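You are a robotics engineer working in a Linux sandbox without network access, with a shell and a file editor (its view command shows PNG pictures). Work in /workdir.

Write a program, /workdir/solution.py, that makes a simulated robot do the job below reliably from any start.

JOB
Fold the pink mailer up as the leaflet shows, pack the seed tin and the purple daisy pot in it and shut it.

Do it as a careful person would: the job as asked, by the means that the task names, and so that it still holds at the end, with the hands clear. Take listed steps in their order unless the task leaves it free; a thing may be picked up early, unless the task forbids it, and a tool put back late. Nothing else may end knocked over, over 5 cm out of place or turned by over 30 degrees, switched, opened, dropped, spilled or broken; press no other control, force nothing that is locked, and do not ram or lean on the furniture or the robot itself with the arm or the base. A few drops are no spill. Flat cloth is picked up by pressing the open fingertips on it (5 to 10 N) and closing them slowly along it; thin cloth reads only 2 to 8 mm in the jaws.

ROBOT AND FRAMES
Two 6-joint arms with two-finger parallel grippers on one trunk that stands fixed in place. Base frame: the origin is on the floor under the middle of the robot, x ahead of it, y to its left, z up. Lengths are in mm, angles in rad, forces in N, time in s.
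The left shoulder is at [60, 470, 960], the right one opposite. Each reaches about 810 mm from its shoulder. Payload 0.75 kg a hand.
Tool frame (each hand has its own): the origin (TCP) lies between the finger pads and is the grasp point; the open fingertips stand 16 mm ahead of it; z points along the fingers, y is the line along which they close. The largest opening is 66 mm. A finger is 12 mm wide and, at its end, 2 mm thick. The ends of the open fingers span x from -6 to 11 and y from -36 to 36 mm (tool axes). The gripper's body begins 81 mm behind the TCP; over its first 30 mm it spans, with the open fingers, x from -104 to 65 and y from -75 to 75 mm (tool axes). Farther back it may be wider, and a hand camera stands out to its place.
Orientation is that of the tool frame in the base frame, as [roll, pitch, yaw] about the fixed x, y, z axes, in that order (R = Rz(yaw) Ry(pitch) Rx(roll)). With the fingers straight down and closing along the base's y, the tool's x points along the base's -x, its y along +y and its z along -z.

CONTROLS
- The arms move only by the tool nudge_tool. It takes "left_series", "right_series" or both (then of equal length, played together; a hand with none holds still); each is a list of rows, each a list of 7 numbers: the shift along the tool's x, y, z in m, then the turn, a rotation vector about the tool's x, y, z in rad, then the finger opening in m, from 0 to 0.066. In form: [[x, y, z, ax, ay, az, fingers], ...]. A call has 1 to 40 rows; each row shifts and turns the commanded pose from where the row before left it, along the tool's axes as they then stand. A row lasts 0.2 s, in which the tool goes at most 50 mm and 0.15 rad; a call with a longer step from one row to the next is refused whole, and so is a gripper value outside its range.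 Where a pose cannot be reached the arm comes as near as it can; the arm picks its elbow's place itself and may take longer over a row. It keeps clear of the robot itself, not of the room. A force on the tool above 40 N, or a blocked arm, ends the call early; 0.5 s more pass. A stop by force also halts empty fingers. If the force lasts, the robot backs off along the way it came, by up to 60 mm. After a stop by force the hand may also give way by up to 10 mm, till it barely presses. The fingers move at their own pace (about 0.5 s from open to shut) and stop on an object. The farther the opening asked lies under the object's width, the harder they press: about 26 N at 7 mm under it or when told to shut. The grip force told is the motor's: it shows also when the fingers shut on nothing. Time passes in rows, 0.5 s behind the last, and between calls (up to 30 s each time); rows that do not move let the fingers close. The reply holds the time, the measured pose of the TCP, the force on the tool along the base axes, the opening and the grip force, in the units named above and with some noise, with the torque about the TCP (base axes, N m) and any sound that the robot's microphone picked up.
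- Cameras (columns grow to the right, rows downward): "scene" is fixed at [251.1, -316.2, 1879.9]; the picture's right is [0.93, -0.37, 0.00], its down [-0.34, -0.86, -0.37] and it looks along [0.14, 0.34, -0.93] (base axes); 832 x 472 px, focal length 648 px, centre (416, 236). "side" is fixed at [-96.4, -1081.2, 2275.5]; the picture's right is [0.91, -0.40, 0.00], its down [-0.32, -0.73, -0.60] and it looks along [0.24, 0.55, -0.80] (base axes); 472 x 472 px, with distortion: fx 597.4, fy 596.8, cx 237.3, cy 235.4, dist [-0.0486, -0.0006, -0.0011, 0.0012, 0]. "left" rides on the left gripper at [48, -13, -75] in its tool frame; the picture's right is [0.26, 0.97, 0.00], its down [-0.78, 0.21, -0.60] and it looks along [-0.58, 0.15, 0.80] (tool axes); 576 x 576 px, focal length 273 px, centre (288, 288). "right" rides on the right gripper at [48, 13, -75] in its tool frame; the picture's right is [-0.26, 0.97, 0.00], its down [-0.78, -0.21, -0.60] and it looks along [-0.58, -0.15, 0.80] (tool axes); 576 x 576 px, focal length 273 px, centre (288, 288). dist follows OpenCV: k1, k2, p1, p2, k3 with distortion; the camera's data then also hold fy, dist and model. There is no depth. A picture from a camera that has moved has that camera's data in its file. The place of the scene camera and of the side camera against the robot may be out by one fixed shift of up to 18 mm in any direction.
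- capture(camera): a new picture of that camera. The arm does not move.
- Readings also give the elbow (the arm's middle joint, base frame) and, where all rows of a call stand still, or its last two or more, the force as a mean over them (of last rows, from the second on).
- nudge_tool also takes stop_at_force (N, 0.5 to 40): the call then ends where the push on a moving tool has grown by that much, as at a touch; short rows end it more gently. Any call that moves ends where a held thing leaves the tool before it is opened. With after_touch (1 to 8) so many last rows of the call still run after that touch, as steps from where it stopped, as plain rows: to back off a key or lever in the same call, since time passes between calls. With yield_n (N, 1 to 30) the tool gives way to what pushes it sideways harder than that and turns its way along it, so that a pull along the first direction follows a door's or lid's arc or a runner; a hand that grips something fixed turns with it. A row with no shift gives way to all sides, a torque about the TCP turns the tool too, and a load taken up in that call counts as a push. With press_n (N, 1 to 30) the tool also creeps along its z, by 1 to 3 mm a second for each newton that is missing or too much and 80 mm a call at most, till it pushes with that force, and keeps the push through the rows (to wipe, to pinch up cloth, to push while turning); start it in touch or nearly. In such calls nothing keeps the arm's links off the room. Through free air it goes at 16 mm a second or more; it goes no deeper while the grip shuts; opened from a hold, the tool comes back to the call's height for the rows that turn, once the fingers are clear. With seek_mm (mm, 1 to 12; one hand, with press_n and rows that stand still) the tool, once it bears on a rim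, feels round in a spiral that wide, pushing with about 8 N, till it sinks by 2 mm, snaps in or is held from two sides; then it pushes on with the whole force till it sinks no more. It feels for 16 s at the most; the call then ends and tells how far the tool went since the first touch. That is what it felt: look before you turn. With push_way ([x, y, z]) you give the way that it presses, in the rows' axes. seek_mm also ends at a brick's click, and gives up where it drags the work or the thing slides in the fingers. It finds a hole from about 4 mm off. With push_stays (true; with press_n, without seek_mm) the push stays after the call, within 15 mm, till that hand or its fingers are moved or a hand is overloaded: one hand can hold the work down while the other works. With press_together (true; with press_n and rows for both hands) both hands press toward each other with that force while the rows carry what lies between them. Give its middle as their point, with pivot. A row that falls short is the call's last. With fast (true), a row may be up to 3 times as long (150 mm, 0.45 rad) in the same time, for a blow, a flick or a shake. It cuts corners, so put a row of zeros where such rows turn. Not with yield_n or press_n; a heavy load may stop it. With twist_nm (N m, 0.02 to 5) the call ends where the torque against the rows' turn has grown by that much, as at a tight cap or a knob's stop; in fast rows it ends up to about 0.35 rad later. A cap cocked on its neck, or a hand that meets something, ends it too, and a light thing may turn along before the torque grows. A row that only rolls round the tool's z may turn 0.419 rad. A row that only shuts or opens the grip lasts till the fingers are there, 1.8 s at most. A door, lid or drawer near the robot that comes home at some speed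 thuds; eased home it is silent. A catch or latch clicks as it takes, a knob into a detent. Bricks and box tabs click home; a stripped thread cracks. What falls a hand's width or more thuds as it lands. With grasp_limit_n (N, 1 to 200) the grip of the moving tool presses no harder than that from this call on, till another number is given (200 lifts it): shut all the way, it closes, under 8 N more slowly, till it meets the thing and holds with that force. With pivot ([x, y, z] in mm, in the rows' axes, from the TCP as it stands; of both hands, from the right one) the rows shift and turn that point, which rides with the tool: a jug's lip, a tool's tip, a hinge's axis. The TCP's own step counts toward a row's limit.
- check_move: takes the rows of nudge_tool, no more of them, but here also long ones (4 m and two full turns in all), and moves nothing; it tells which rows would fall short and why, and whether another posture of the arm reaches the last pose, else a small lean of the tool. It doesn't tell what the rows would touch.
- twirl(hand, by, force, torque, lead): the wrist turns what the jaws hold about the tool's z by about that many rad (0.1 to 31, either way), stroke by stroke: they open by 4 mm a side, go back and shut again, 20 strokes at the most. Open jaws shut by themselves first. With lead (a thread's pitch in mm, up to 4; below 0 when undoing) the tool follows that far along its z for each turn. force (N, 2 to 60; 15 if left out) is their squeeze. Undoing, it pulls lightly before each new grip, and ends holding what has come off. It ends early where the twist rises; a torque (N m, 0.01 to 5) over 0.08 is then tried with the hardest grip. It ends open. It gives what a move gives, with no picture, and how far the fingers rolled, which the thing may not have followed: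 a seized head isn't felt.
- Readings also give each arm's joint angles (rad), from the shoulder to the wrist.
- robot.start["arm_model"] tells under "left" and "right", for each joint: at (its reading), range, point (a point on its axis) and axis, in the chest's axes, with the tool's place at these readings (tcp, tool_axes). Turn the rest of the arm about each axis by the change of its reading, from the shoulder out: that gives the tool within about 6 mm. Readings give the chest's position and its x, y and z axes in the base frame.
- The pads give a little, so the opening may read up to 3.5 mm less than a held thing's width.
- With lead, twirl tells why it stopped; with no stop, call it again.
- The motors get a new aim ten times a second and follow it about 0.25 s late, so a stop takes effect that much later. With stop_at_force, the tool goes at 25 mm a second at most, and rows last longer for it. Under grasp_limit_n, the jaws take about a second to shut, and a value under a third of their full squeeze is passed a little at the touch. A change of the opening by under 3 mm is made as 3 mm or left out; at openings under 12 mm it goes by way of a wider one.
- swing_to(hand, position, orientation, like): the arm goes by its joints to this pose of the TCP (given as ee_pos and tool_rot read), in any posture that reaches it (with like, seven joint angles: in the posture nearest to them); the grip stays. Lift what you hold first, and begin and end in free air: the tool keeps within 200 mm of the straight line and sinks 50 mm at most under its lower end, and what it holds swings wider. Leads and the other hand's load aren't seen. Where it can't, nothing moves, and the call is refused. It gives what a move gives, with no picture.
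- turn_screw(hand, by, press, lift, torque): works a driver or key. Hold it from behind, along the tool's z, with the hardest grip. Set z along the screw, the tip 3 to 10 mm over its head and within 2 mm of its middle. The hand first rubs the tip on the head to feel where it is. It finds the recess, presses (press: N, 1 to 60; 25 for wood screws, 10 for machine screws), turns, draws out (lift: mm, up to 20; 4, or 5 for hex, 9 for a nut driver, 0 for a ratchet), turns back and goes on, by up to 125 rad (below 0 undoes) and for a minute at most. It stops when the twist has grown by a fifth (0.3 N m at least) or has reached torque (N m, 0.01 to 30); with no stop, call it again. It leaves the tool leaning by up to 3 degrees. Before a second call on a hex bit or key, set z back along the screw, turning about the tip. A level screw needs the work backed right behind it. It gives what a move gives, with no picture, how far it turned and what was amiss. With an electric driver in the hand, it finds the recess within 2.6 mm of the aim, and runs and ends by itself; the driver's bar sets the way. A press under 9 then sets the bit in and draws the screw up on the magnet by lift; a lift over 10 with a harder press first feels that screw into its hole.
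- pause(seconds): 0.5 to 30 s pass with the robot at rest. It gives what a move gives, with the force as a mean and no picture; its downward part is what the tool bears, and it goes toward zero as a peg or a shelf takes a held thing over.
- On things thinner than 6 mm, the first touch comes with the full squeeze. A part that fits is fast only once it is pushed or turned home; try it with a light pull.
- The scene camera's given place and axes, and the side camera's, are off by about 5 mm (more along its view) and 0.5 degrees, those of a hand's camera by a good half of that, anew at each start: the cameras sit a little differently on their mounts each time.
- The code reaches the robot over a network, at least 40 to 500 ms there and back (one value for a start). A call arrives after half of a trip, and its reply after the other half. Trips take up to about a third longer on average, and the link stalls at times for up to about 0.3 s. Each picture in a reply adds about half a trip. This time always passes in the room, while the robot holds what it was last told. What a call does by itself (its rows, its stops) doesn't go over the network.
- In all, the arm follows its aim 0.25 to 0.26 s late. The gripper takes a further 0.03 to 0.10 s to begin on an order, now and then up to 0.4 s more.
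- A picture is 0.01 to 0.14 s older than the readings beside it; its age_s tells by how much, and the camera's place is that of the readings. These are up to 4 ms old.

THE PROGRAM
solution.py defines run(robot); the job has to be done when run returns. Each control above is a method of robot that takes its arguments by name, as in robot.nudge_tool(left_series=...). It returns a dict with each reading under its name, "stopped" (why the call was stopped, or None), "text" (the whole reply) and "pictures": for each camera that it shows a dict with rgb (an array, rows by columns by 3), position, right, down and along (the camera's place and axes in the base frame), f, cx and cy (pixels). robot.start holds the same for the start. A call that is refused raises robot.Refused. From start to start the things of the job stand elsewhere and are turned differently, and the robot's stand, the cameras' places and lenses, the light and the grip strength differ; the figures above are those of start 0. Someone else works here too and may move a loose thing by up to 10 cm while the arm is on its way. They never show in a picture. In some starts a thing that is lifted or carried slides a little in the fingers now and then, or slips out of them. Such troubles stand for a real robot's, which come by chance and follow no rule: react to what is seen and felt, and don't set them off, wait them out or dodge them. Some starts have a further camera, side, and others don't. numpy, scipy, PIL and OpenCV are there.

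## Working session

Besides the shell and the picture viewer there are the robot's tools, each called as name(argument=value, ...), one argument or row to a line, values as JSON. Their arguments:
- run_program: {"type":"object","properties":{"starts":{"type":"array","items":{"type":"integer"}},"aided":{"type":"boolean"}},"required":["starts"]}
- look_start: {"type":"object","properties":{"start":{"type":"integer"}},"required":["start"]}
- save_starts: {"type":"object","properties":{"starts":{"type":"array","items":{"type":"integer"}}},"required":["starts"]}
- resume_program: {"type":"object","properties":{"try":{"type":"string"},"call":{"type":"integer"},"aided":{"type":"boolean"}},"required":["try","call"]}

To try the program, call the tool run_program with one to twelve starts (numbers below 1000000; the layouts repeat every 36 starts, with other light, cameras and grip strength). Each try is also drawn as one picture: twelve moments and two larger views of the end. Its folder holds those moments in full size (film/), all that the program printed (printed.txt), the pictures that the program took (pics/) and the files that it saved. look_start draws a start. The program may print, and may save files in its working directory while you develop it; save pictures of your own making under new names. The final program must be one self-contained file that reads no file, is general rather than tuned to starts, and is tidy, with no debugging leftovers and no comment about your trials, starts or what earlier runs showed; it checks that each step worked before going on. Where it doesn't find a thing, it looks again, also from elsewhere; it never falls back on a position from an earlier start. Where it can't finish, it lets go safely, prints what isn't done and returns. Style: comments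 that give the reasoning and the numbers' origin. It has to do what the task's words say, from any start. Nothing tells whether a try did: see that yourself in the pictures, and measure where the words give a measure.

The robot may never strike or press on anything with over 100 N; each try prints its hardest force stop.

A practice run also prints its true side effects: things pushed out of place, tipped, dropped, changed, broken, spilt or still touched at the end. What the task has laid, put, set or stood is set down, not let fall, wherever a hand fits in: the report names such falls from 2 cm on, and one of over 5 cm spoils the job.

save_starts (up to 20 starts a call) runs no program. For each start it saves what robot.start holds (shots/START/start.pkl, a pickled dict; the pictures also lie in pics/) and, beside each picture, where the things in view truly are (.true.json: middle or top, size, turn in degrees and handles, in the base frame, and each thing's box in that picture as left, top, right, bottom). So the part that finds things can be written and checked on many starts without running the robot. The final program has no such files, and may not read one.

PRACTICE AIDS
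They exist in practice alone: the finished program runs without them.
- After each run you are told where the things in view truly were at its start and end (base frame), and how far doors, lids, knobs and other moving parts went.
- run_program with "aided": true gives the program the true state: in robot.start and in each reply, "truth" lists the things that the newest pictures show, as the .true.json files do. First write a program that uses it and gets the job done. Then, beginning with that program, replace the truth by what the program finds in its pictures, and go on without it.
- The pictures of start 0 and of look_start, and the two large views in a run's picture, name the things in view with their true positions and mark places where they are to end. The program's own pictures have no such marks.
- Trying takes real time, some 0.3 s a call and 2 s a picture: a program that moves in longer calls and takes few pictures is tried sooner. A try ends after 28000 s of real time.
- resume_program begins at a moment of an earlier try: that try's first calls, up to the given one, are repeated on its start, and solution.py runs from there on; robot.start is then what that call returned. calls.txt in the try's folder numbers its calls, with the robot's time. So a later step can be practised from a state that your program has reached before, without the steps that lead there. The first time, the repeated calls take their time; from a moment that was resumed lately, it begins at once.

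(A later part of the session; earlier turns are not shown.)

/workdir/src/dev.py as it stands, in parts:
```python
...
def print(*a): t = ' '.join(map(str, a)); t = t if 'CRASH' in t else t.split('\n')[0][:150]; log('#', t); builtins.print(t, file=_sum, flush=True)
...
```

```bash
cd /workdir; grep -n "fold the left side wall" -A40 runs/063_start16/out.txt | cut -c1-220; ls runs/054_start21 | head -30; sed -n 1,80p runs/054_start21/out.txt | cut -c1-200
```

```text
465:-- fold the left side wall
466-532 fold_side.travel |l [11 238 34] e[-1 -2 -1] F[-4 1 4]
467-533 fold_side |l [11 232 11] e[-1 0 2] F[-4 1 3]
468-535 fold_side |r [-51 -46 52] e[-2 0 -2] F[5 5 -4] w2.0 box(-3,-7,1,t6) RO=6
469-536 fold_side~ |l [15 206 9] e[3 3 0] F[-4 3 4] box(-2,-8,0,t6)
470-537 fold_side |l [20 201 24] e[8 8 -2] F[5 3 -5] box(-0,-11,-0,t5) LO=4 LT=4 LI=3
471-538 fold_side~ |r [-47 -37 47] e[3 0 0] F[-4 -9 9] w2.0 |l [19 190 41] e[7 6 -1] F[5 2 -5] box(1,-5,-0,t0) back=83 LO=14 LT=18 LI=14 RO=1
472-539 fold_side |r [-47 -37 47] e[2 0 0] F[-4 -8 17] w2.0 |l [15 181 48] e[3 2 -2] F[2 2 -4] box(1,-5,-0,t0) LO=21 LI=12
473-542 LOOK [383.   13.   -3.4] LO=21 LT=17 LI=12
474-543 fold_side~ |l [14 124 87] e[2 1 -3] F[-3 3 1] LO=66 LT=11 LI=5 LFE=88
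475-544 fold_side |l [14 90 87] e[2 1 0] F[-4 4 3] LO=87 LT=9
476-545 fold_side~ |l [31 77 92] e[7 3 2] F[-1 3 -2] LO=90 LT=17 LI=9 LFE=90
477-546 fold_side~ |l [30 70 93] e[9 5 3] F[-1 2 0] LT=23 LI=11
478-547 fold_side~ |l [28 60 89] e[10 3 4] F[-4 6 4] LT=38
479-548 fold_side~ |l [20 60 81] e[7 -1 5] F[-4 5 4] w20.9 LT=54
480-549 fold_side |l [19 59 74] e[7 0 6] F[-6 7 7] w27.7 LT=66
481-550 fold_side~ |l [20 51 67] e[8 0 18] F[-11 15 24] w35.1 LT=81 LFE=112 LBE=97
482-#    >> 551 stopped in row 4 (left hand): the force on the tool passed its limit at 42 N (the readings are from after the stop); the commanded pose is now the measured one
483-551 fold_side |l [23 49 67] e[0 0 0] F[1 -2 3] w34.6 box(2,-2,-1,t0) LT=83 LI=9 LFE=106 LBE=95
484:# trying again to fold the left side wall: a move ended early: stopped in row 4 (left hand): the force on the tool passed its limit at 42 N (the readings are from after the stop); the commanded pose is now the measur
485-552 recover |l [23 47 69] e[0 -1 1] F[1 -1 -3] w48.4 box(2,-2,-1,t0) LT=81 LFE=96 LBE=94
486-553 recover.back_off |l [13 65 154] e[2 -4 8] F[1 0 -4] w48.4 box(2,-1,-1,t0) LO=51 LT=44 LI=1 LFE=92
487-554 release.back_off |r [-46 -32 48] e[1 1 2] F[3 4 -4] w40.0 box(3,-1,-1,t0) front=70
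488-555 release.back_off |r [-48 -55 114] e[0 4 8] F[4 7 -3] w40.0 box(3,-1,-0,t0) front=67 lid=-11
489-562 LOOK [386.   12.   -3.4] front=67 back=82 lid=-11 tuck=0 LO=51 LT=44 LI=1 LFE=92 LBE=94 LW=0 RO=0 RT=1 RI=-0 RFE=90 RBE=94 RW=0
490-563 hold_front.travel |r [-70 -53 91] e[1 1 2] F[-3 -6 2] w49.9
491-564 fold_side.hold_front |r [-72 -38 43] e[0 -2 0] F[-2 -5 2] w49.9
492-565 fold_side.hold_front~ |r [-62 -34 44] e[-1 2 -1] F[-3 -4 1] w21.6
493-566 fold_side.hold_front |r [-56 -34 46] e[-1 2 0] F[-4 -5 2] w7.9 front=77 back=80
494-567 hold_front.pinch |r [-55 -33 47] e[0 3 0] F[-4 -5 2] w2.0 box(-6,0,-0,t0) front=89
495-568 fold_side.hold_front |r [-55 -34 46] e[0 2 -1] F[-2 0 12] w2.0 box(-6,-0,-0,t0)
496-571 LOOK [379.6  12.2  -3.8] front=89
497-572 fold_side.travel |l [12 151 82] e[0 -1 -1] F[-5 2 1] w45.0
498-576 fold_side~ |l [15 135 77] e[3 0 0] F[-4 3 1] w45.0
499-577 fold_side~ |l [16 109 86] e[4 1 0] F[-5 5 0] w45.0 LO=69
500-578 fold_side~ |l [15 80 88] e[3 0 1] F[-6 5 1] w44.8 LO=85 LT=48
501-579 fold_side |l [15 58 75] e[3 -2 6] F[-6 7 8] w26.8 LO=90 LT=71 LI=5 LBE=96
502-580 fold_side~ |l [16 48 69] e[4 -3 20] F[-14 14 24] w34.9 LT=74 LI=14 LFE=114 LBE=98
503-#    >> 581 stopped in row 3 (left hand): the force on the tool passed its limit at 40 N (the readings are from after the stop); the commanded pose is now the measured one
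504-581 fold_side |l [19 46 70] e[0 0 0] F[0 0 4] w34.7 box(2,-2,-1,t0) LT=76 LI=12 LFE=109
505:# trying again to fold the left side wall: a move ended early: stopped in row 3 (left hand): the force on the tool passed its limit at 40 N (the readings are from after the stop); the commanded pose is now the measur
506-582 recover |l [19 45 71] e[1 -1 1] F[0 1 -2] w48.6 LI=10 LFE=96
507-583 recover.back_off |l [10 64 157] e[3 -3 8] F[0 0 -4] w48.6 LO=51 LT=44 LI=1 LFE=92 LBE=94
508-584 release.back_off |r [-47 -35 45] e[0 0 0] F[1 0 -4] w40.1 box(2,-1,-0,t0) front=70
509-585 release.back_off |r [-47 -57 112] e[1 4 9] F[4 7 -3] w40.0 box(1,-2,0,t0) front=67
510-592 LOOK [381.   10.3  -3.4] front=67 back=80 lid=-11 tuck=0 LO=51 LT=44 LI=1 LFE=92 LBE=94 LW=0 RO=0 RT=1 RI=-0 RFE=90 RBE=94 RW=0
511-593 hold_front.travel |r [-71 -54 88] e[0 1 -1] F[-2 -5 1] w50.0
512-594 fold_side.hold_front |r [-72 -36 42] e[0 0 -1] F[-2 -4 2] w50.0
513-595 fold_side.hold_front~ |r [-61 -35 45] e[0 1 0] F[-4 -6 1] w22.0
514-596 fold_side.hold_front |r [-55 -35 47] e[0 1 0] F[-4 -5 3] w7.4 front=78 back=78
515-597 hold_front.pinch |r [-54 -35 46] e[1 1 0] F[-3 -5 2] w2.0 box(-5,-1,0,t0) front=90
516-598 fold_side.hold_front |r [-54 -35 46] e[1 1 0] F[-3 -6 17] w2.0 box(-5,-1,0,t0)
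517-601 LOOK [375.6   9.4  -3.3] front=89
518-602 fold_side.travel |l [13 151 83] e[1 0 0] F[-3 2 2] w44.6
519-606 fold_side~ |l [12 134 78] e[0 0 1] F[-5 2 1] w44.6
520-607 fold_side~ |l [14 109 87] e[2 1 0] F[-6 5 1] w44.6 LO=69
521-608 fold_side~ |l [14 81 88] e[2 1 1] F[-5 5 0] w44.6 LO=84 LT=48
522-609 fold_side |l [14 56 75] e[2 -3 7] F[-7 5 7] w26.5 LO=90 LT=71 LI=4 LBE=98
523-610 fold_side~ |l [15 47 70] e[3 -4 21] F[-16 15 27] w33.3 LT=74 LI=14 LFE=117 LBE=101
524-#    >> 611 stopped in row 3 (left hand): the force on the tool passed its limit at 40 N (the readings are from after the stop); the commanded pose is now the measured one
525-611 fold_side |l [17 45 70] e[0 0 0] F[1 1 3] w32.9 LI=12 LFE=110
526:# trying again to fold the left side wall: a move ended early: stopped in row 3 (left hand): the force on the tool passed its limit at 40 N (the readings are from after the stop); the commanded pose is now the measur
527-612 recover |l [18 43 72] e[1 -2 2] F[3 -2 -2] w46.8 box(2,-2,-0,t0) LT=76 LI=9 LFE=96
528-613 recover.back_off |l [9 63 155] e[3 -2 6] F[1 0 -4] w47.0 box(3,-1,-1,t0) LO=52 LT=44 LI=1 LFE=92 LBE=94
529-614 release.back_off |r [-46 -34 46] e[2 0 0] F[-1 0 -4] w40.0 box(3,-1,-1,t0) front=70
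530-615 release.back_off |r [-46 -58 112] e[2 3 6] F[4 6 -3] w40.0 box(3,-2,0,t0) front=67
531-622 LOOK [378.3   7.3  -3.1] front=67 back=79 lid=-11 tuck=0 LO=51 LT=44 LI=1 LFE=92 LBE=94 LW=0 RO=-0 RT=1 RI=-0 RFE=90 RBE=94 RW=0
532-623 hold_front.travel |r [-72 -55 90] e[0 0 1] F[-1 -4 1] w50.0
533-624 fold_side.hold_front |r [-72 -36 42] e[-1 0 -1] F[-2 -5 3] w50.0
534-625 fold_side.hold_front~ |r [-60 -34 46] e[0 2 1] F[-3 -6 3] w22.3
535-626 fold_side.hold_front |r [-54 -34 47] e[1 2 1] F[-4 -5 2] w8.8 box(4,-2,0,t1) front=76 LO=50
536-627 hold_front.pinch |r [-53 -33 47] e[2 3 1] F[-2 -3 1] w3.1 box(-2,-2,-1,t1) front=86 back=76
537-628 fold_side.hold_front |r [-55 -37 41] e[0 -1 -6] F[1 5 8] w3.8 box(-3,-3,-1,t0) front=84
538-631 LOOK [375.2   4.   -3.9] front=84
539-632 fold_side.travel |l [13 152 83] e[1 0 0] F[-4 3 2] w44.8
540-636 fold_side~ |l [12 136 77] e[0 2 0] F[-5 3 1] w44.8
541-637 fold_side~ |l [13 109 87] e[1 1 0] F[-6 4 1] w44.8 LO=69
542-638 fold_side~ |l [13 81 86] e[1 2 0] F[-6 5 1] w44.8 LO=85 LT=48
543-639 fold_side |l [14 58 73] e[2 -1 4] F[-7 6 7] w27.2 LO=91 LT=72 LI=8 LFE=94 LBE=101
544-640 fold_side~ |l [15 46 68] e[3 -5 18] F[-11 11 21] w34.4 back=78 LO=94 LT=74 LI=14 LFE=142 LBE=112
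545-#    >> 641 stopped in row 4 (left hand): the force on the tool passed its limit at 40 N (the readings are from after the stop); the commanded pose is now the measured one
546-641 fold_side |l [18 42 67] e[0 0 0] F[-2 2 3] w34.7 box(2,-4,-1,t0)
547:# trying again to fold the left side wall: a move ended early: stopped in row 4 (left hand): the force on the tool passed its limit at 40 N (the readings are from after the stop); the commanded pose is now the measur
548:# NOT DONE fold the left side wall
calls.txt
dragged.pkl
film
film.png
hold.pkl
in.pkl
low.pkl
out.txt
pics
printed.txt
side.pkl
solution.py
trace.pkl
unhold.pkl
up.pkl
-- hold
267 held |l [-51.9  33.5  47. ] e[ 2.1 -2.5  0.6] F[ 3 -7 10] w1.8 box[ 1 -1  3] -1 1 front=90 back=88 lid=-10 LO=90 LT=81 LI=98 LFE=90 LBE=90 RT=1 RFE=96 RBE=95
CHECKPOINT hold 267
-- side
273 tilt |l [-53.5  37.2  41.3] e[1.9 0.2 0.6] F[ 5 -5 -5] w1.8 |r [  15.5 -228.6   12.2] e[3.5 3.4 3.2] F[1 0 2] box[-1  5 14] -0 8
274 lifted |r [  16.2 -194.2   30.2] e[ 4.2 -1.5  4.6] F[ 0 -2 -5] box[ 1  7 15] 1 9 RO=5 RT=2 RI=2
275 level |l [-54.6  32.3  32.8] e[0.8 1.7 0.8] F[-2  4 14] w1.8 |r [  14.8 -178.    53.9] e[2.8 0.6 3.8] F[ 1 -1 -6] box[-2  5  2] 1 0 RO=27 RT=9 RI=8
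276 88 |r [ 15.4 -88.5  91.9] e[3.4 0.9 5.2] F[-4 -5  2] box[0 0 2] -0 0 RO=86 RT=6 RI=5
CHECKPOINT up 276
277 over |r [ 22.4 -59.   81.1] e[10.4  0.3 12.5] F[-6 -6  3] w28.1 box[1 0 1] -0 0 back=89 RO=90 RT=51 RI=12
278 down |r [ 17.5 -50.6  25.1] e[5.5 0.4 6.1] F[-4 -5  5] w34.4 box[1 0 1] -0 0 back=88 RT=99 RI=48 RFE=95 RBE=94
CHECKPOINT low 278
279 home |r [ 19.5 -57.2  23.5] e[7.5 1.3 7.5] F[ 9 11 -3] w25.9 box[1 2 2] 1 0 RI=59 RFE=94 RBE=93
280 home |r [ 18.7 -61.7  23.7] e[6.7 1.5 8.1] F[11 12  0] w23.2 box[1 1 2] 1 0 RT=98 RI=62 RFE=92 RBE=91 RW=-1
281 home |r [ 18.4 -66.2  24.1] e[6.4 2.9 8.8] F[ 7  8 -1] w20.5 box[1 1 2] 1 0 RO=89 RT=91 RI=72 RFE=89 RBE=90
   >> 282 stopped in row 1 (right hand): the held thing left the tool; the commanded pose is now the measured one
   >> 283 heard: click, click
283 home |r [ 17.7 -74.1  24.2] e[5.7 0.8 8.9] F[ 9 11 -3] w11.0 box[2 1 2] 1 0 RO=90 RT=80 RI=99 RFE=90
CHECKPOINT in 283
284 light |r [ 16.2 -79.7  23.7] e[4.2 0.4 8.4] F[1 2 0] w9.0 box[2 1 2] 1 0 back=89 RT=81 RI=100
285 drag |r [ 16.4 -79.5  21.7] e[ 4.4  0.6 10.4] F[-5 -6 10] w9.2 box[2 1 1] 1 0
286 drag |r [ 16.8 -79.7  18.5] e[ 4.8  0.4 11.3] F[-5 -8 10] w9.4 box[2 1 1] 1 0 RW=-2
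287 drag |r [ 16.9 -79.6  15.4] e[ 4.9  0.5 12.1] F[-6 -7 11] w9.4 box[2 1 1] 1 0
CHECKPOINT dragged 287
288 open |r [ 14.9 -79.6   8.8] e[2.9 0.5 5.6] F[-1  0  2] w24.1 box[2 1 1] 1 0 RI=98 RW=-3
289 off |r [ 12.5 -76.4  96.7] e[3.9 3.2 8.1] F[ 1  1 -4] w24.1 box[2 1 2] 1 0 back=90 lid=-11 RW=-1
294 pressed |r [  3.1 -78.8  66.1] e[-0.9  0.7 -2.9] F[-4 -5  7] w4.1 box[2 1 1] 1 0
295 off |r [  4.6 -77.2 105. ] e[0.6 2.3 6. ] F[ 1  1 -4] w4.3 box[2 1 2] 1 0
CHECKPOINT side 295
-- unhold
298 off |l [-51.6  49.4  98.4] e[-0.6 -0.8  0.5] F[ 4 -5 -3] w39.8 |r [  4.9 -76.5 107.2] e[0.9 3.  8.2] F[ 1  2 -3] w4.3 box[ 0 -3  1] -1 0 back=89 lid=-10
CHECKPOINT unhold 299
```

```bash
cd /workdir; grep -l "click" runs/*/out.txt runs/*/printed.txt runs/*/calls.txt 2>/dev/null; for r in 053 052 051 050; do echo == $r; grep -v CHECK runs/${r}_start21/out.txt | cut -c1-190 | head -40; done
```

```text
runs/053_start21/out.txt
runs/054_start21/out.txt
== 053
-- ridge
250 on |l [14.  77.2 72.2] e[ 2.  -1.3  2.2] F[ 0 -1  2] box[0 0 1] -0 0 front=90 back=83 lid=-10 LO=90 LT=75 LI=104 LFE=90 LBE=90 RT=1 RFE=96 RBE=95
   >> 251 heard: click, click
251 F4 |l [12.9 77.8 68.4] e[ 0.9 -0.7  0.4] F[1 0 5] box[0 0 1] -0 0 LT=80 LI=99
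time: 561.9 | left_ee_pos: [394.0, 126.1, 823.4] | left_tool_rot: [2.965, -0.082, 0.098] | left_contact_force: [0.7, -0.1, 5.2] | left_torque: [0.1, 0.19, -0.04] | left_width: 0.0 | left_gri
252 F8 |l [12.9 77.7 68.3] e[ 0.9 -0.8  0.3] F[ 1 -1 10] box[0 0 1] -0 0 back=88
time: 563.3 | left_ee_pos: [394.0, 126.1, 823.3] | left_tool_rot: [2.964, -0.082, 0.094] | left_contact_force: [0.8, -0.8, 9.7] | left_torque: [-0.05, -0.07, 0.03] | left_width: 0.0 | left_g
253 F14 |l [13.  77.8 68.2] e[ 1.  -0.7  0.2] F[ 6 -7 14] box[0 0 1] -0 0
time: 564.8 | left_ee_pos: [394.0, 126.2, 823.2] | left_tool_rot: [2.962, -0.085, 0.094] | left_contact_force: [6.0, -6.4, 13.9] | left_torque: [-0.01, 0.13, 0.04] | left_width: 0.0 | left_g
254 F22 |l [12.9 78.  68.2] e[ 0.9 -0.5  0.2] F[ 3 -3 16] box[0 0 1] -0 0 LT=81 LI=98
time: 566.2 | left_ee_pos: [394.0, 126.4, 823.2] | left_tool_rot: [2.96, -0.082, 0.094] | left_contact_force: [2.9, -3.4, 16.4] | left_torque: [-0.27, -0.18, 0.09] | left_width: 0.0 | left_g
255 off |l [ 15.6  74.3 102. ] e[ 3.6 -4.2  4. ] F[ 0  0 -4] box[0 0 1] 1 0 LT=82
-- unhold
257 open |l [ 16.   73.7 103.7] e[ 4.  -4.8  5.7] F[ 1 -1 -4] |r [-52.1 -21.2  33.6] e[2.8 3.4 1.6] F[ 4  5 -2] w39.8 box[-1  5  1] 2 0
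258 off |l [ 16.4  73.3 104.3] e[ 4.4 -5.2  6.3] F[ 1 -1 -4] |r [-51.2 -39.8  97.5] e[0.4 3.9 8.3] F[ 6  7 -3] w39.8 box[-1  5  1] 2 0
== 052
-- roll
230 (91, 80, 15, 22, 72, 2.4, 40) |l [17.8 52.  68.2] e[ 1.8 -1.4  0.8] F[-5  4  3] w39.2 box[ 0 -1  1] -0 0 front=91 back=83 lid=-10 LO=91 LT=82 LI=7 LFE=101 LBE=100 RO=1 RT=1 RFE=96 RBE=95
231 (91, 78, 35, 23, 82, 2.4, 36) |l [18.5 51.1 63.2] e[ 2.5 -2.4  2.9] F[-4  4  5] w36.4 box[ 0 -1  1] -0 0 LT=84 LI=14
232 (91, 80, 50, 30, 88, 2) |l [19.3 50.6 52.1] e[ 3.3 -0.9  3. ] F[-5  6  6] w33.5 box[ 0 -1  1] -0 0 LT=81 LI=40 LBE=97
233 (90, 84, 62, 44, 90, 2) |l [18.6 50.3 33.2] e[2.6 0.  1.7] F[-4  5  5] w33.7 box[ 0 -1  1] -0 0 LT=86 LI=58 LBE=95
234 (90, 86, 68, 58, 90, 2) |l [15.6 50.  13.8] e[-0.4  0.8 -1.6] F[0 2 5] w33.7 box[ 0 -1  1] -0 0 LO=90 LT=88 LI=67 LBE=93
235 (90, 84, 78, 58, 90, 1.4) |l [16.2 57.6 11.9] e[ 0.2  0.3 -0.3] F[ 6 -6 -4] w26.1 box[ 1 -1  2] -0 0 back=84 LT=89 LI=74 LBE=91
236 (90, 76, 91, 58, 90, 1.4) |l [16.1 61.4 12.1] e[ 0.1 -0.9  0.4] F[ 6 -8  0] w23.6 box[ 1 -1  2] -0 0 LO=89 LT=88 LI=78 LBE=90
237 (90, 68, 105, 58, 90, 1.4) |l [16.2 67.5 13.1] e[ 0.2 -1.1  1.7] F[ 5 -4 -1] w17.3 box[ 1 -1  1] -0 0 LT=75 LI=96
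   >> 238 stopped in row 1 (left hand): the held thing left the tool; the commanded pose is now the measured one
239 (90, 64, 114, 58, 90, 1.4) |l [16.2 72.  13.5] e[ 0.2 -1.8  2.2] F[ 4 -6 -7] w12.2 box[ 1 -1  2] -1 0 LO=90 LT=69 LI=107 RO=0
240 (90, 64, 117, 58, 90, 1.4) |l [17.  74.7 14.4] e[ 1.  -2.1  3.2] F[ 2 -3 -8] w8.3 box[ 2 -2  2] -1 1 back=83 LI=111
241 light |l [16.  79.5 14.8] e[ 0.  -1.3  3.6] F[ 0  0 -8] w9.0 box[ 2 -1  3] -1 1
242 drag |l [17.2 79.3 13.5] e[ 1.2 -1.5  5.3] F[-3  5  4] w9.0 box[ 2 -1  1] -1 0 front=90
243 drag |l [18.1 79.1 11.4] e[ 2.1 -1.7  6.2] F[-3  3  6] w9.5 box[ 2 -1  1] -1 0 LT=75 LI=105
244 open |l [18.6 77.3 10.1] e[ 2.6 -3.5  4.9] F[0 0 2] w24.3 box[ 2 -1  1] -1 0 LI=104
245 off |l [21.7 72.2 87.9] e[ 3.  -5.1  7.8] F[ 1 -1 -5] w24.3 box[ 2 -1  1] -1 0
== 051
-- roll
229 up |l [18.3 65.1 88.6] e[ 2.3  0.7 -0.9] F[-5  5  1] w45.2 box[ 0 -1  1] -0 0 front=91 back=83 lid=-10 LO=88 LT=48 LI=2 LFE=101 LBE=100 RO=1 RT=1 RFE=96 RBE=95
230 (91, 80, 15, 22, 72, 2.4, 40) |l [17.9 51.7 68.3] e[ 1.9 -1.6  0.9] F[-4  5  2] w39.2 box[ 0 -1  1] -0 0 LO=91 LT=82 LI=7
231 (91, 78, 35, 23, 82, 2.4, 36) |l [18.4 51.2 62.9] e[ 2.4 -2.3  2.6] F[-5  4  5] w36.4 box[ 0 -1  1] -0 0 LT=84 LI=14
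232 (91, 74, 55, 24, 92, 2, 30) |l [18.3 53.7 57.3] e[ 2.3 -2.2  3.3] F[-4  5  5] w30.2 box[ 0 -1  1] -0 0 LT=82 LI=32 LBE=98
233 (90, 72, 75, 26, 100, 1.4) |l [18.2 58.6 50. ] e[ 2.2 -2.9  2.7] F[-3  6  6] w27.5 box[ 0 -1  1] -0 0 LT=86 LI=48 LBE=96
   >> 234 stopped in row 2 (left hand): the held thing left the tool; the commanded pose is now the measured one
235 (90, 72, 90, 28, 101, 1.4) |l [15.2 65.6 42.9] e[-0.8 -1.3  0.8] F[-5  5 -1] w21.8 box[1 0 2] -0 0 LO=90 LT=88 LI=70 LFE=94 LBE=91
   >> 236 stopped in row 1 (left hand): the held thing left the tool; the commanded pose is now the measured one
237 (90, 72, 100, 29, 101, 1.4) |l [16.1 68.4 43.8] e[ 0.1 -3.   4. ] F[ 6 -9 -6] w17.8 box[1 0 2] -0 0 front=90 back=84 LI=75 LBE=93
238 (90, 72, 108, 30, 101, 1.4) |l [16.1 70.2 44.4] e[ 0.1 -5.2  6.1] F[ 5 -7  0] w16.9 box[1 0 2] -0 0 front=91 LT=86 LI=78 LFE=95
239 light |l [16.2 77.3 46. ] e[ 0.2 -5.3  6.3] F[ 2 -4 -1] w17.1 box[2 0 2] -0 0
240 drag |l [16.7 77.5 45.4] e[ 0.7 -5.1  9.7] F[-6  7 10] w16.9 box[1 0 1] -0 0 front=90
241 drag |l [17.7 77.3 43.4] e[ 1.7 -5.4 11.7] F[-5  3 11] w17.6 box[1 0 1] -0 0
242 drag |l [18.8 76.7 40.3] e[ 2.8 -5.9 12.6] F[-5  6 12] w18.7 box[1 0 1] -0 0 LI=79
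243 drag |l [19.7 76.5 37.1] e[ 3.7 -6.1 13.4] F[-2  3 13] w19.8 box[1 0 1] -0 0 LT=85
244 open |l [18.8 77.3 30.6] e[ 2.8 -5.3  6.9] F[ 2 -2  3] w33.8 box[1 0 1] -0 0 LO=89 LI=73 LFE=91 LBE=89
245 off |l [ 22.   72.2 109.2] e[ 3.2 -5.1  8.6] F[ 2 -3 -4] w33.8 box[0 1 1] 1 0 back=82 LO=52 LT=51 LI=46 RO=0
== 050
-- brk
221 45 |l [19.2 73.  82.7] e[4.2 3.9 0.8] F[-2  6  0] box[ 0 -1  1] -0 0 front=91 back=82 lid=-10 LO=91 LT=24 LI=10 LFE=111 LBE=101 RO=1 RT=1 RFE=96 RBE=95
222 75 |l [19.1 65.2 73.7] e[4.1 2.1 0.5] F[-4  8  7] box[ 0 -1  1] -0 0 LT=77 LI=8 LFE=112
223 92 |l [17.6 58.4 70.9] e[ 2.6 -3.5  3.7] F[-3  2  8] box[ 0 -1  1] -0 0 LT=85 LI=10 LFE=105 LBE=100
224 off |l [ 13.7 159.6  77.6] e[-1.3 -0.4 -2.4] F[ 5 -2 -4] box[ 0 -1  1] -0 0 back=83 LO=49 LT=43 LI=2 LFE=101
-- roll
229 up |l [-5.  65.2 88.3] e[ 1.   0.8 -1.2] F[-5  4  1] w45.2 box[ 0 -1  1] -0 0 LO=87 LT=49
230 (91, 80, 15, 22, 72, 2.4, 40) |l [-5.4 52.3 68.2] e[ 0.6 -1.   0.8] F[-3  3  5] w39.2 box[ 0 -1  1] -0 0 LO=90 LT=82 LI=7
231 (91, 78, 35, 23, 82, 2.4, 36) |l [-4.9 51.3 62.7] e[ 1.1 -2.2  2.3] F[-3  5  5] w36.4 box[ 0 -1  1] -0 0 LO=91 LT=84 LI=16
232 (91, 74, 55, 24, 92, 2, 30) |l [-4.9 53.8 56.9] e[ 1.1 -2.1  2.8] F[-3  6  6] w30.4 box[ 0 -1  1] -0 0 LT=83 LI=32 LBE=98
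233 (90, 72, 75, 26, 100, 1.4) |l [ 0.4 63.8 51.4] e[6.4 2.3 4.1] F[-5 11 10] w28.1 box[ 0 -1  1] -0 0 LO=88 LT=89 LI=49 LFE=95 LBE=89
234 (90, 72, 90, 28, 103, 1.4) |l [ 2.6 66.7 52.1] e[ 8.6 -0.2 10. ] F[-4 10 14] w23.4 box[ 0 -1  1] -0 0 LI=56 LFE=93
235 (90, 72, 100, 29, 103, 1.4) |l [ 2.9 69.  52.7] e[ 8.9 -2.4 12.9] F[ 5 -3 10] w20.2 box[ 1 -1  1] -0 0 LO=89 LI=61 LFE=92
236 (90, 72, 108, 30, 103, 1.4) |l [ 3.  71.8 53.1] e[ 9.  -3.7 14.8] F[ 6 -4 10] w16.6 box[ 0 -1  2] -0 0 LI=68 LFE=91
237 light |l [ 2.9 79.5 54.6] e[ 8.9 -3.5 14.5] F[ 5 -4  8] w16.6 box[ 1 -1  2] -0 0 LI=69 LFE=90
238 drag |l [ 3.6 79.8 52.2] e[ 9.6 -3.2 16.1] F[-2  7 21] w15.7 box[ 1 -1  1] -0 0 back=84 LT=90 LI=74 LBE=90
239 drag |l [ 3.7 79.7 52.1] e[ 9.7 -3.3 20. ] F[ 0  4 24] w15.7 box[ 1 -1  1] -0 0 LFE=89 LBE=89
240 drag |l [ 4.  79.5 51. ] e[10.  -3.5 22.9] F[-3  8 28] w15.8 box[ 1 -1  1] -0 0
241 drag |l [ 6.6 78.7 41.8] e[12.6 -4.3 17.7] F[ 6 -3 20] w19.3 box[ 1 -1  1] -0 0
242 open |l [-6.6 80.6 24.6] e[-0.6 -2.4  0.5] F[ 2 -2  4] w34.7 box[0 0 1] -0 0 LBE=90
243 off |l [-18.9  90.9  49. ] e[-12.2  10.3 -45.7] F[  9 -16 -31] w34.9 box[-5  8  5] 3 1 front=90 LT=85 LI=77 LBE=89 RO=0
```

```bash
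cd /workdir; python3 - <<'E'
import json,glob
T=json.load(open(glob.glob('shots/21/pics/*scene.true.json')[0]))
for t in T['things']:
    if 'left' in t['name'] or t['name']=='pink mailer' or 'leaf' in t['name']: print(t)
E
ls runs/063_start21 | head -80; tail -30 runs/063_start21/printed.txt | cut -c1-300
```

```text
{'name': 'pink mailer', 'centre': [344.0, 71.0, 741.0], 'size': [166.0, 108.0, 3.0], 'yaw': -89.0, 'tilt': 0, 'foot_top_z': [740.0, 743.0], 'box': [317, 254, 427, 340]}
{'name': 'pink mailer left back ear', 'centre': [427.0, 176.0, 741.0], 'handles': [[423.0, 195.0, 741.0]], 'moves': 'turns', 'axis': [1.0, 0.02, 0.0], 'pivot': [430.0, 153.0, 741.0], 'now': 0.0, 'shut_open': [90.0, 0.0], 'box': [316, 220, 352, 253]}
{'name': 'pink mailer left outer wall', 'centre': [342.0, 187.0, 741.0], 'moves': 'turns', 'axis': [1.0, 0.02, 0.0], 'pivot': [342.0, 155.0, 741.0], 'now': -0.0, 'shut_open': [90.0, 0.0], 'box': [282, 243, 339, 310]}
{'name': 'pink mailer left wall top', 'centre': [341.0, 223.0, 741.0], 'moves': 'turns', 'axis': [1.0, 0.02, 0.0], 'pivot': [341.0, 220.0, 741.0], 'now': 0.0, 'shut_open': [90.0, 0.0], 'box': [280, 244, 304, 297]}
{'name': 'pink mailer left inner wall', 'centre': [341.0, 258.0, 741.0], 'handles': [[340.0, 283.0, 741.0]], 'moves': 'turns', 'axis': [1.0, 0.02, 0.0], 'pivot': [341.0, 226.0, 741.0], 'now': 0.0, 'shut_open': [90.0, 0.0], 'box': [247, 235, 301, 296]}
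{'name': 'pink mailer left front ear', 'centre': [257.0, 174.0, 741.0], 'handles': [[261.0, 192.0, 741.0]], 'moves': 'turns', 'axis': [1.0, 0.02, 0.0], 'pivot': [255.0, 150.0, 741.0], 'now': -0.0, 'shut_open': [90.0, 0.0], 'box': [282, 304, 318, 345]}
{'name': 'pink mailer left lid wing', 'centre': [514.0, 170.0, 741.0], 'handles': [[524.0, 194.0, 741.0]], 'moves': 'turns', 'axis': [1.0, 0.02, 0.0], 'pivot': [512.0, 146.0, 741.0], 'now': 0.0, 'shut_open': [90.0, 0.0], 'box': [339, 177, 374, 222]}
c127.pkl
c164.pkl
c188.pkl
c218.pkl
c252.pkl
c276.pkl
c321.pkl
c33.pkl
c351.pkl
c36.pkl
c39.pkl
c396.pkl
c424.pkl
c454.pkl
c63.pkl
c87.pkl
calls.txt
film
film.png
look0007.pkl
look0009.pkl
look0011.pkl
look0013.pkl
look0016.pkl
look0018.pkl
look0021.pkl
look0023.pkl
look0025.pkl
look0027.pkl
look0029.pkl
look0031.pkl
look0036.pkl
look0039.pkl
look0040.pkl
look0046.pkl
look0063.pkl
look0072.pkl
look0087.pkl
look0095.pkl
look0111.pkl
look0127.pkl
look0133.pkl
look0143.pkl
look0164.pkl
look0173.pkl
look0188.pkl
look0196.pkl
look0218.pkl
look0225.pkl
look0252.pkl
look0260.pkl
look0276.pkl
look0282.pkl
look0291.pkl
look0321.pkl
look0351.pkl
look0358.pkl
look0368.pkl
look0396.pkl
look0424.pkl
look0431.pkl
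look0440.pkl
look0454.pkl
look0467.pkl
look0493.pkl
look0514.pkl
look0522.pkl
look0543.pkl
look0551.pkl
map.pkl
out.txt
pics
printed.txt
solution.py
sum.txt
trace.pkl
```

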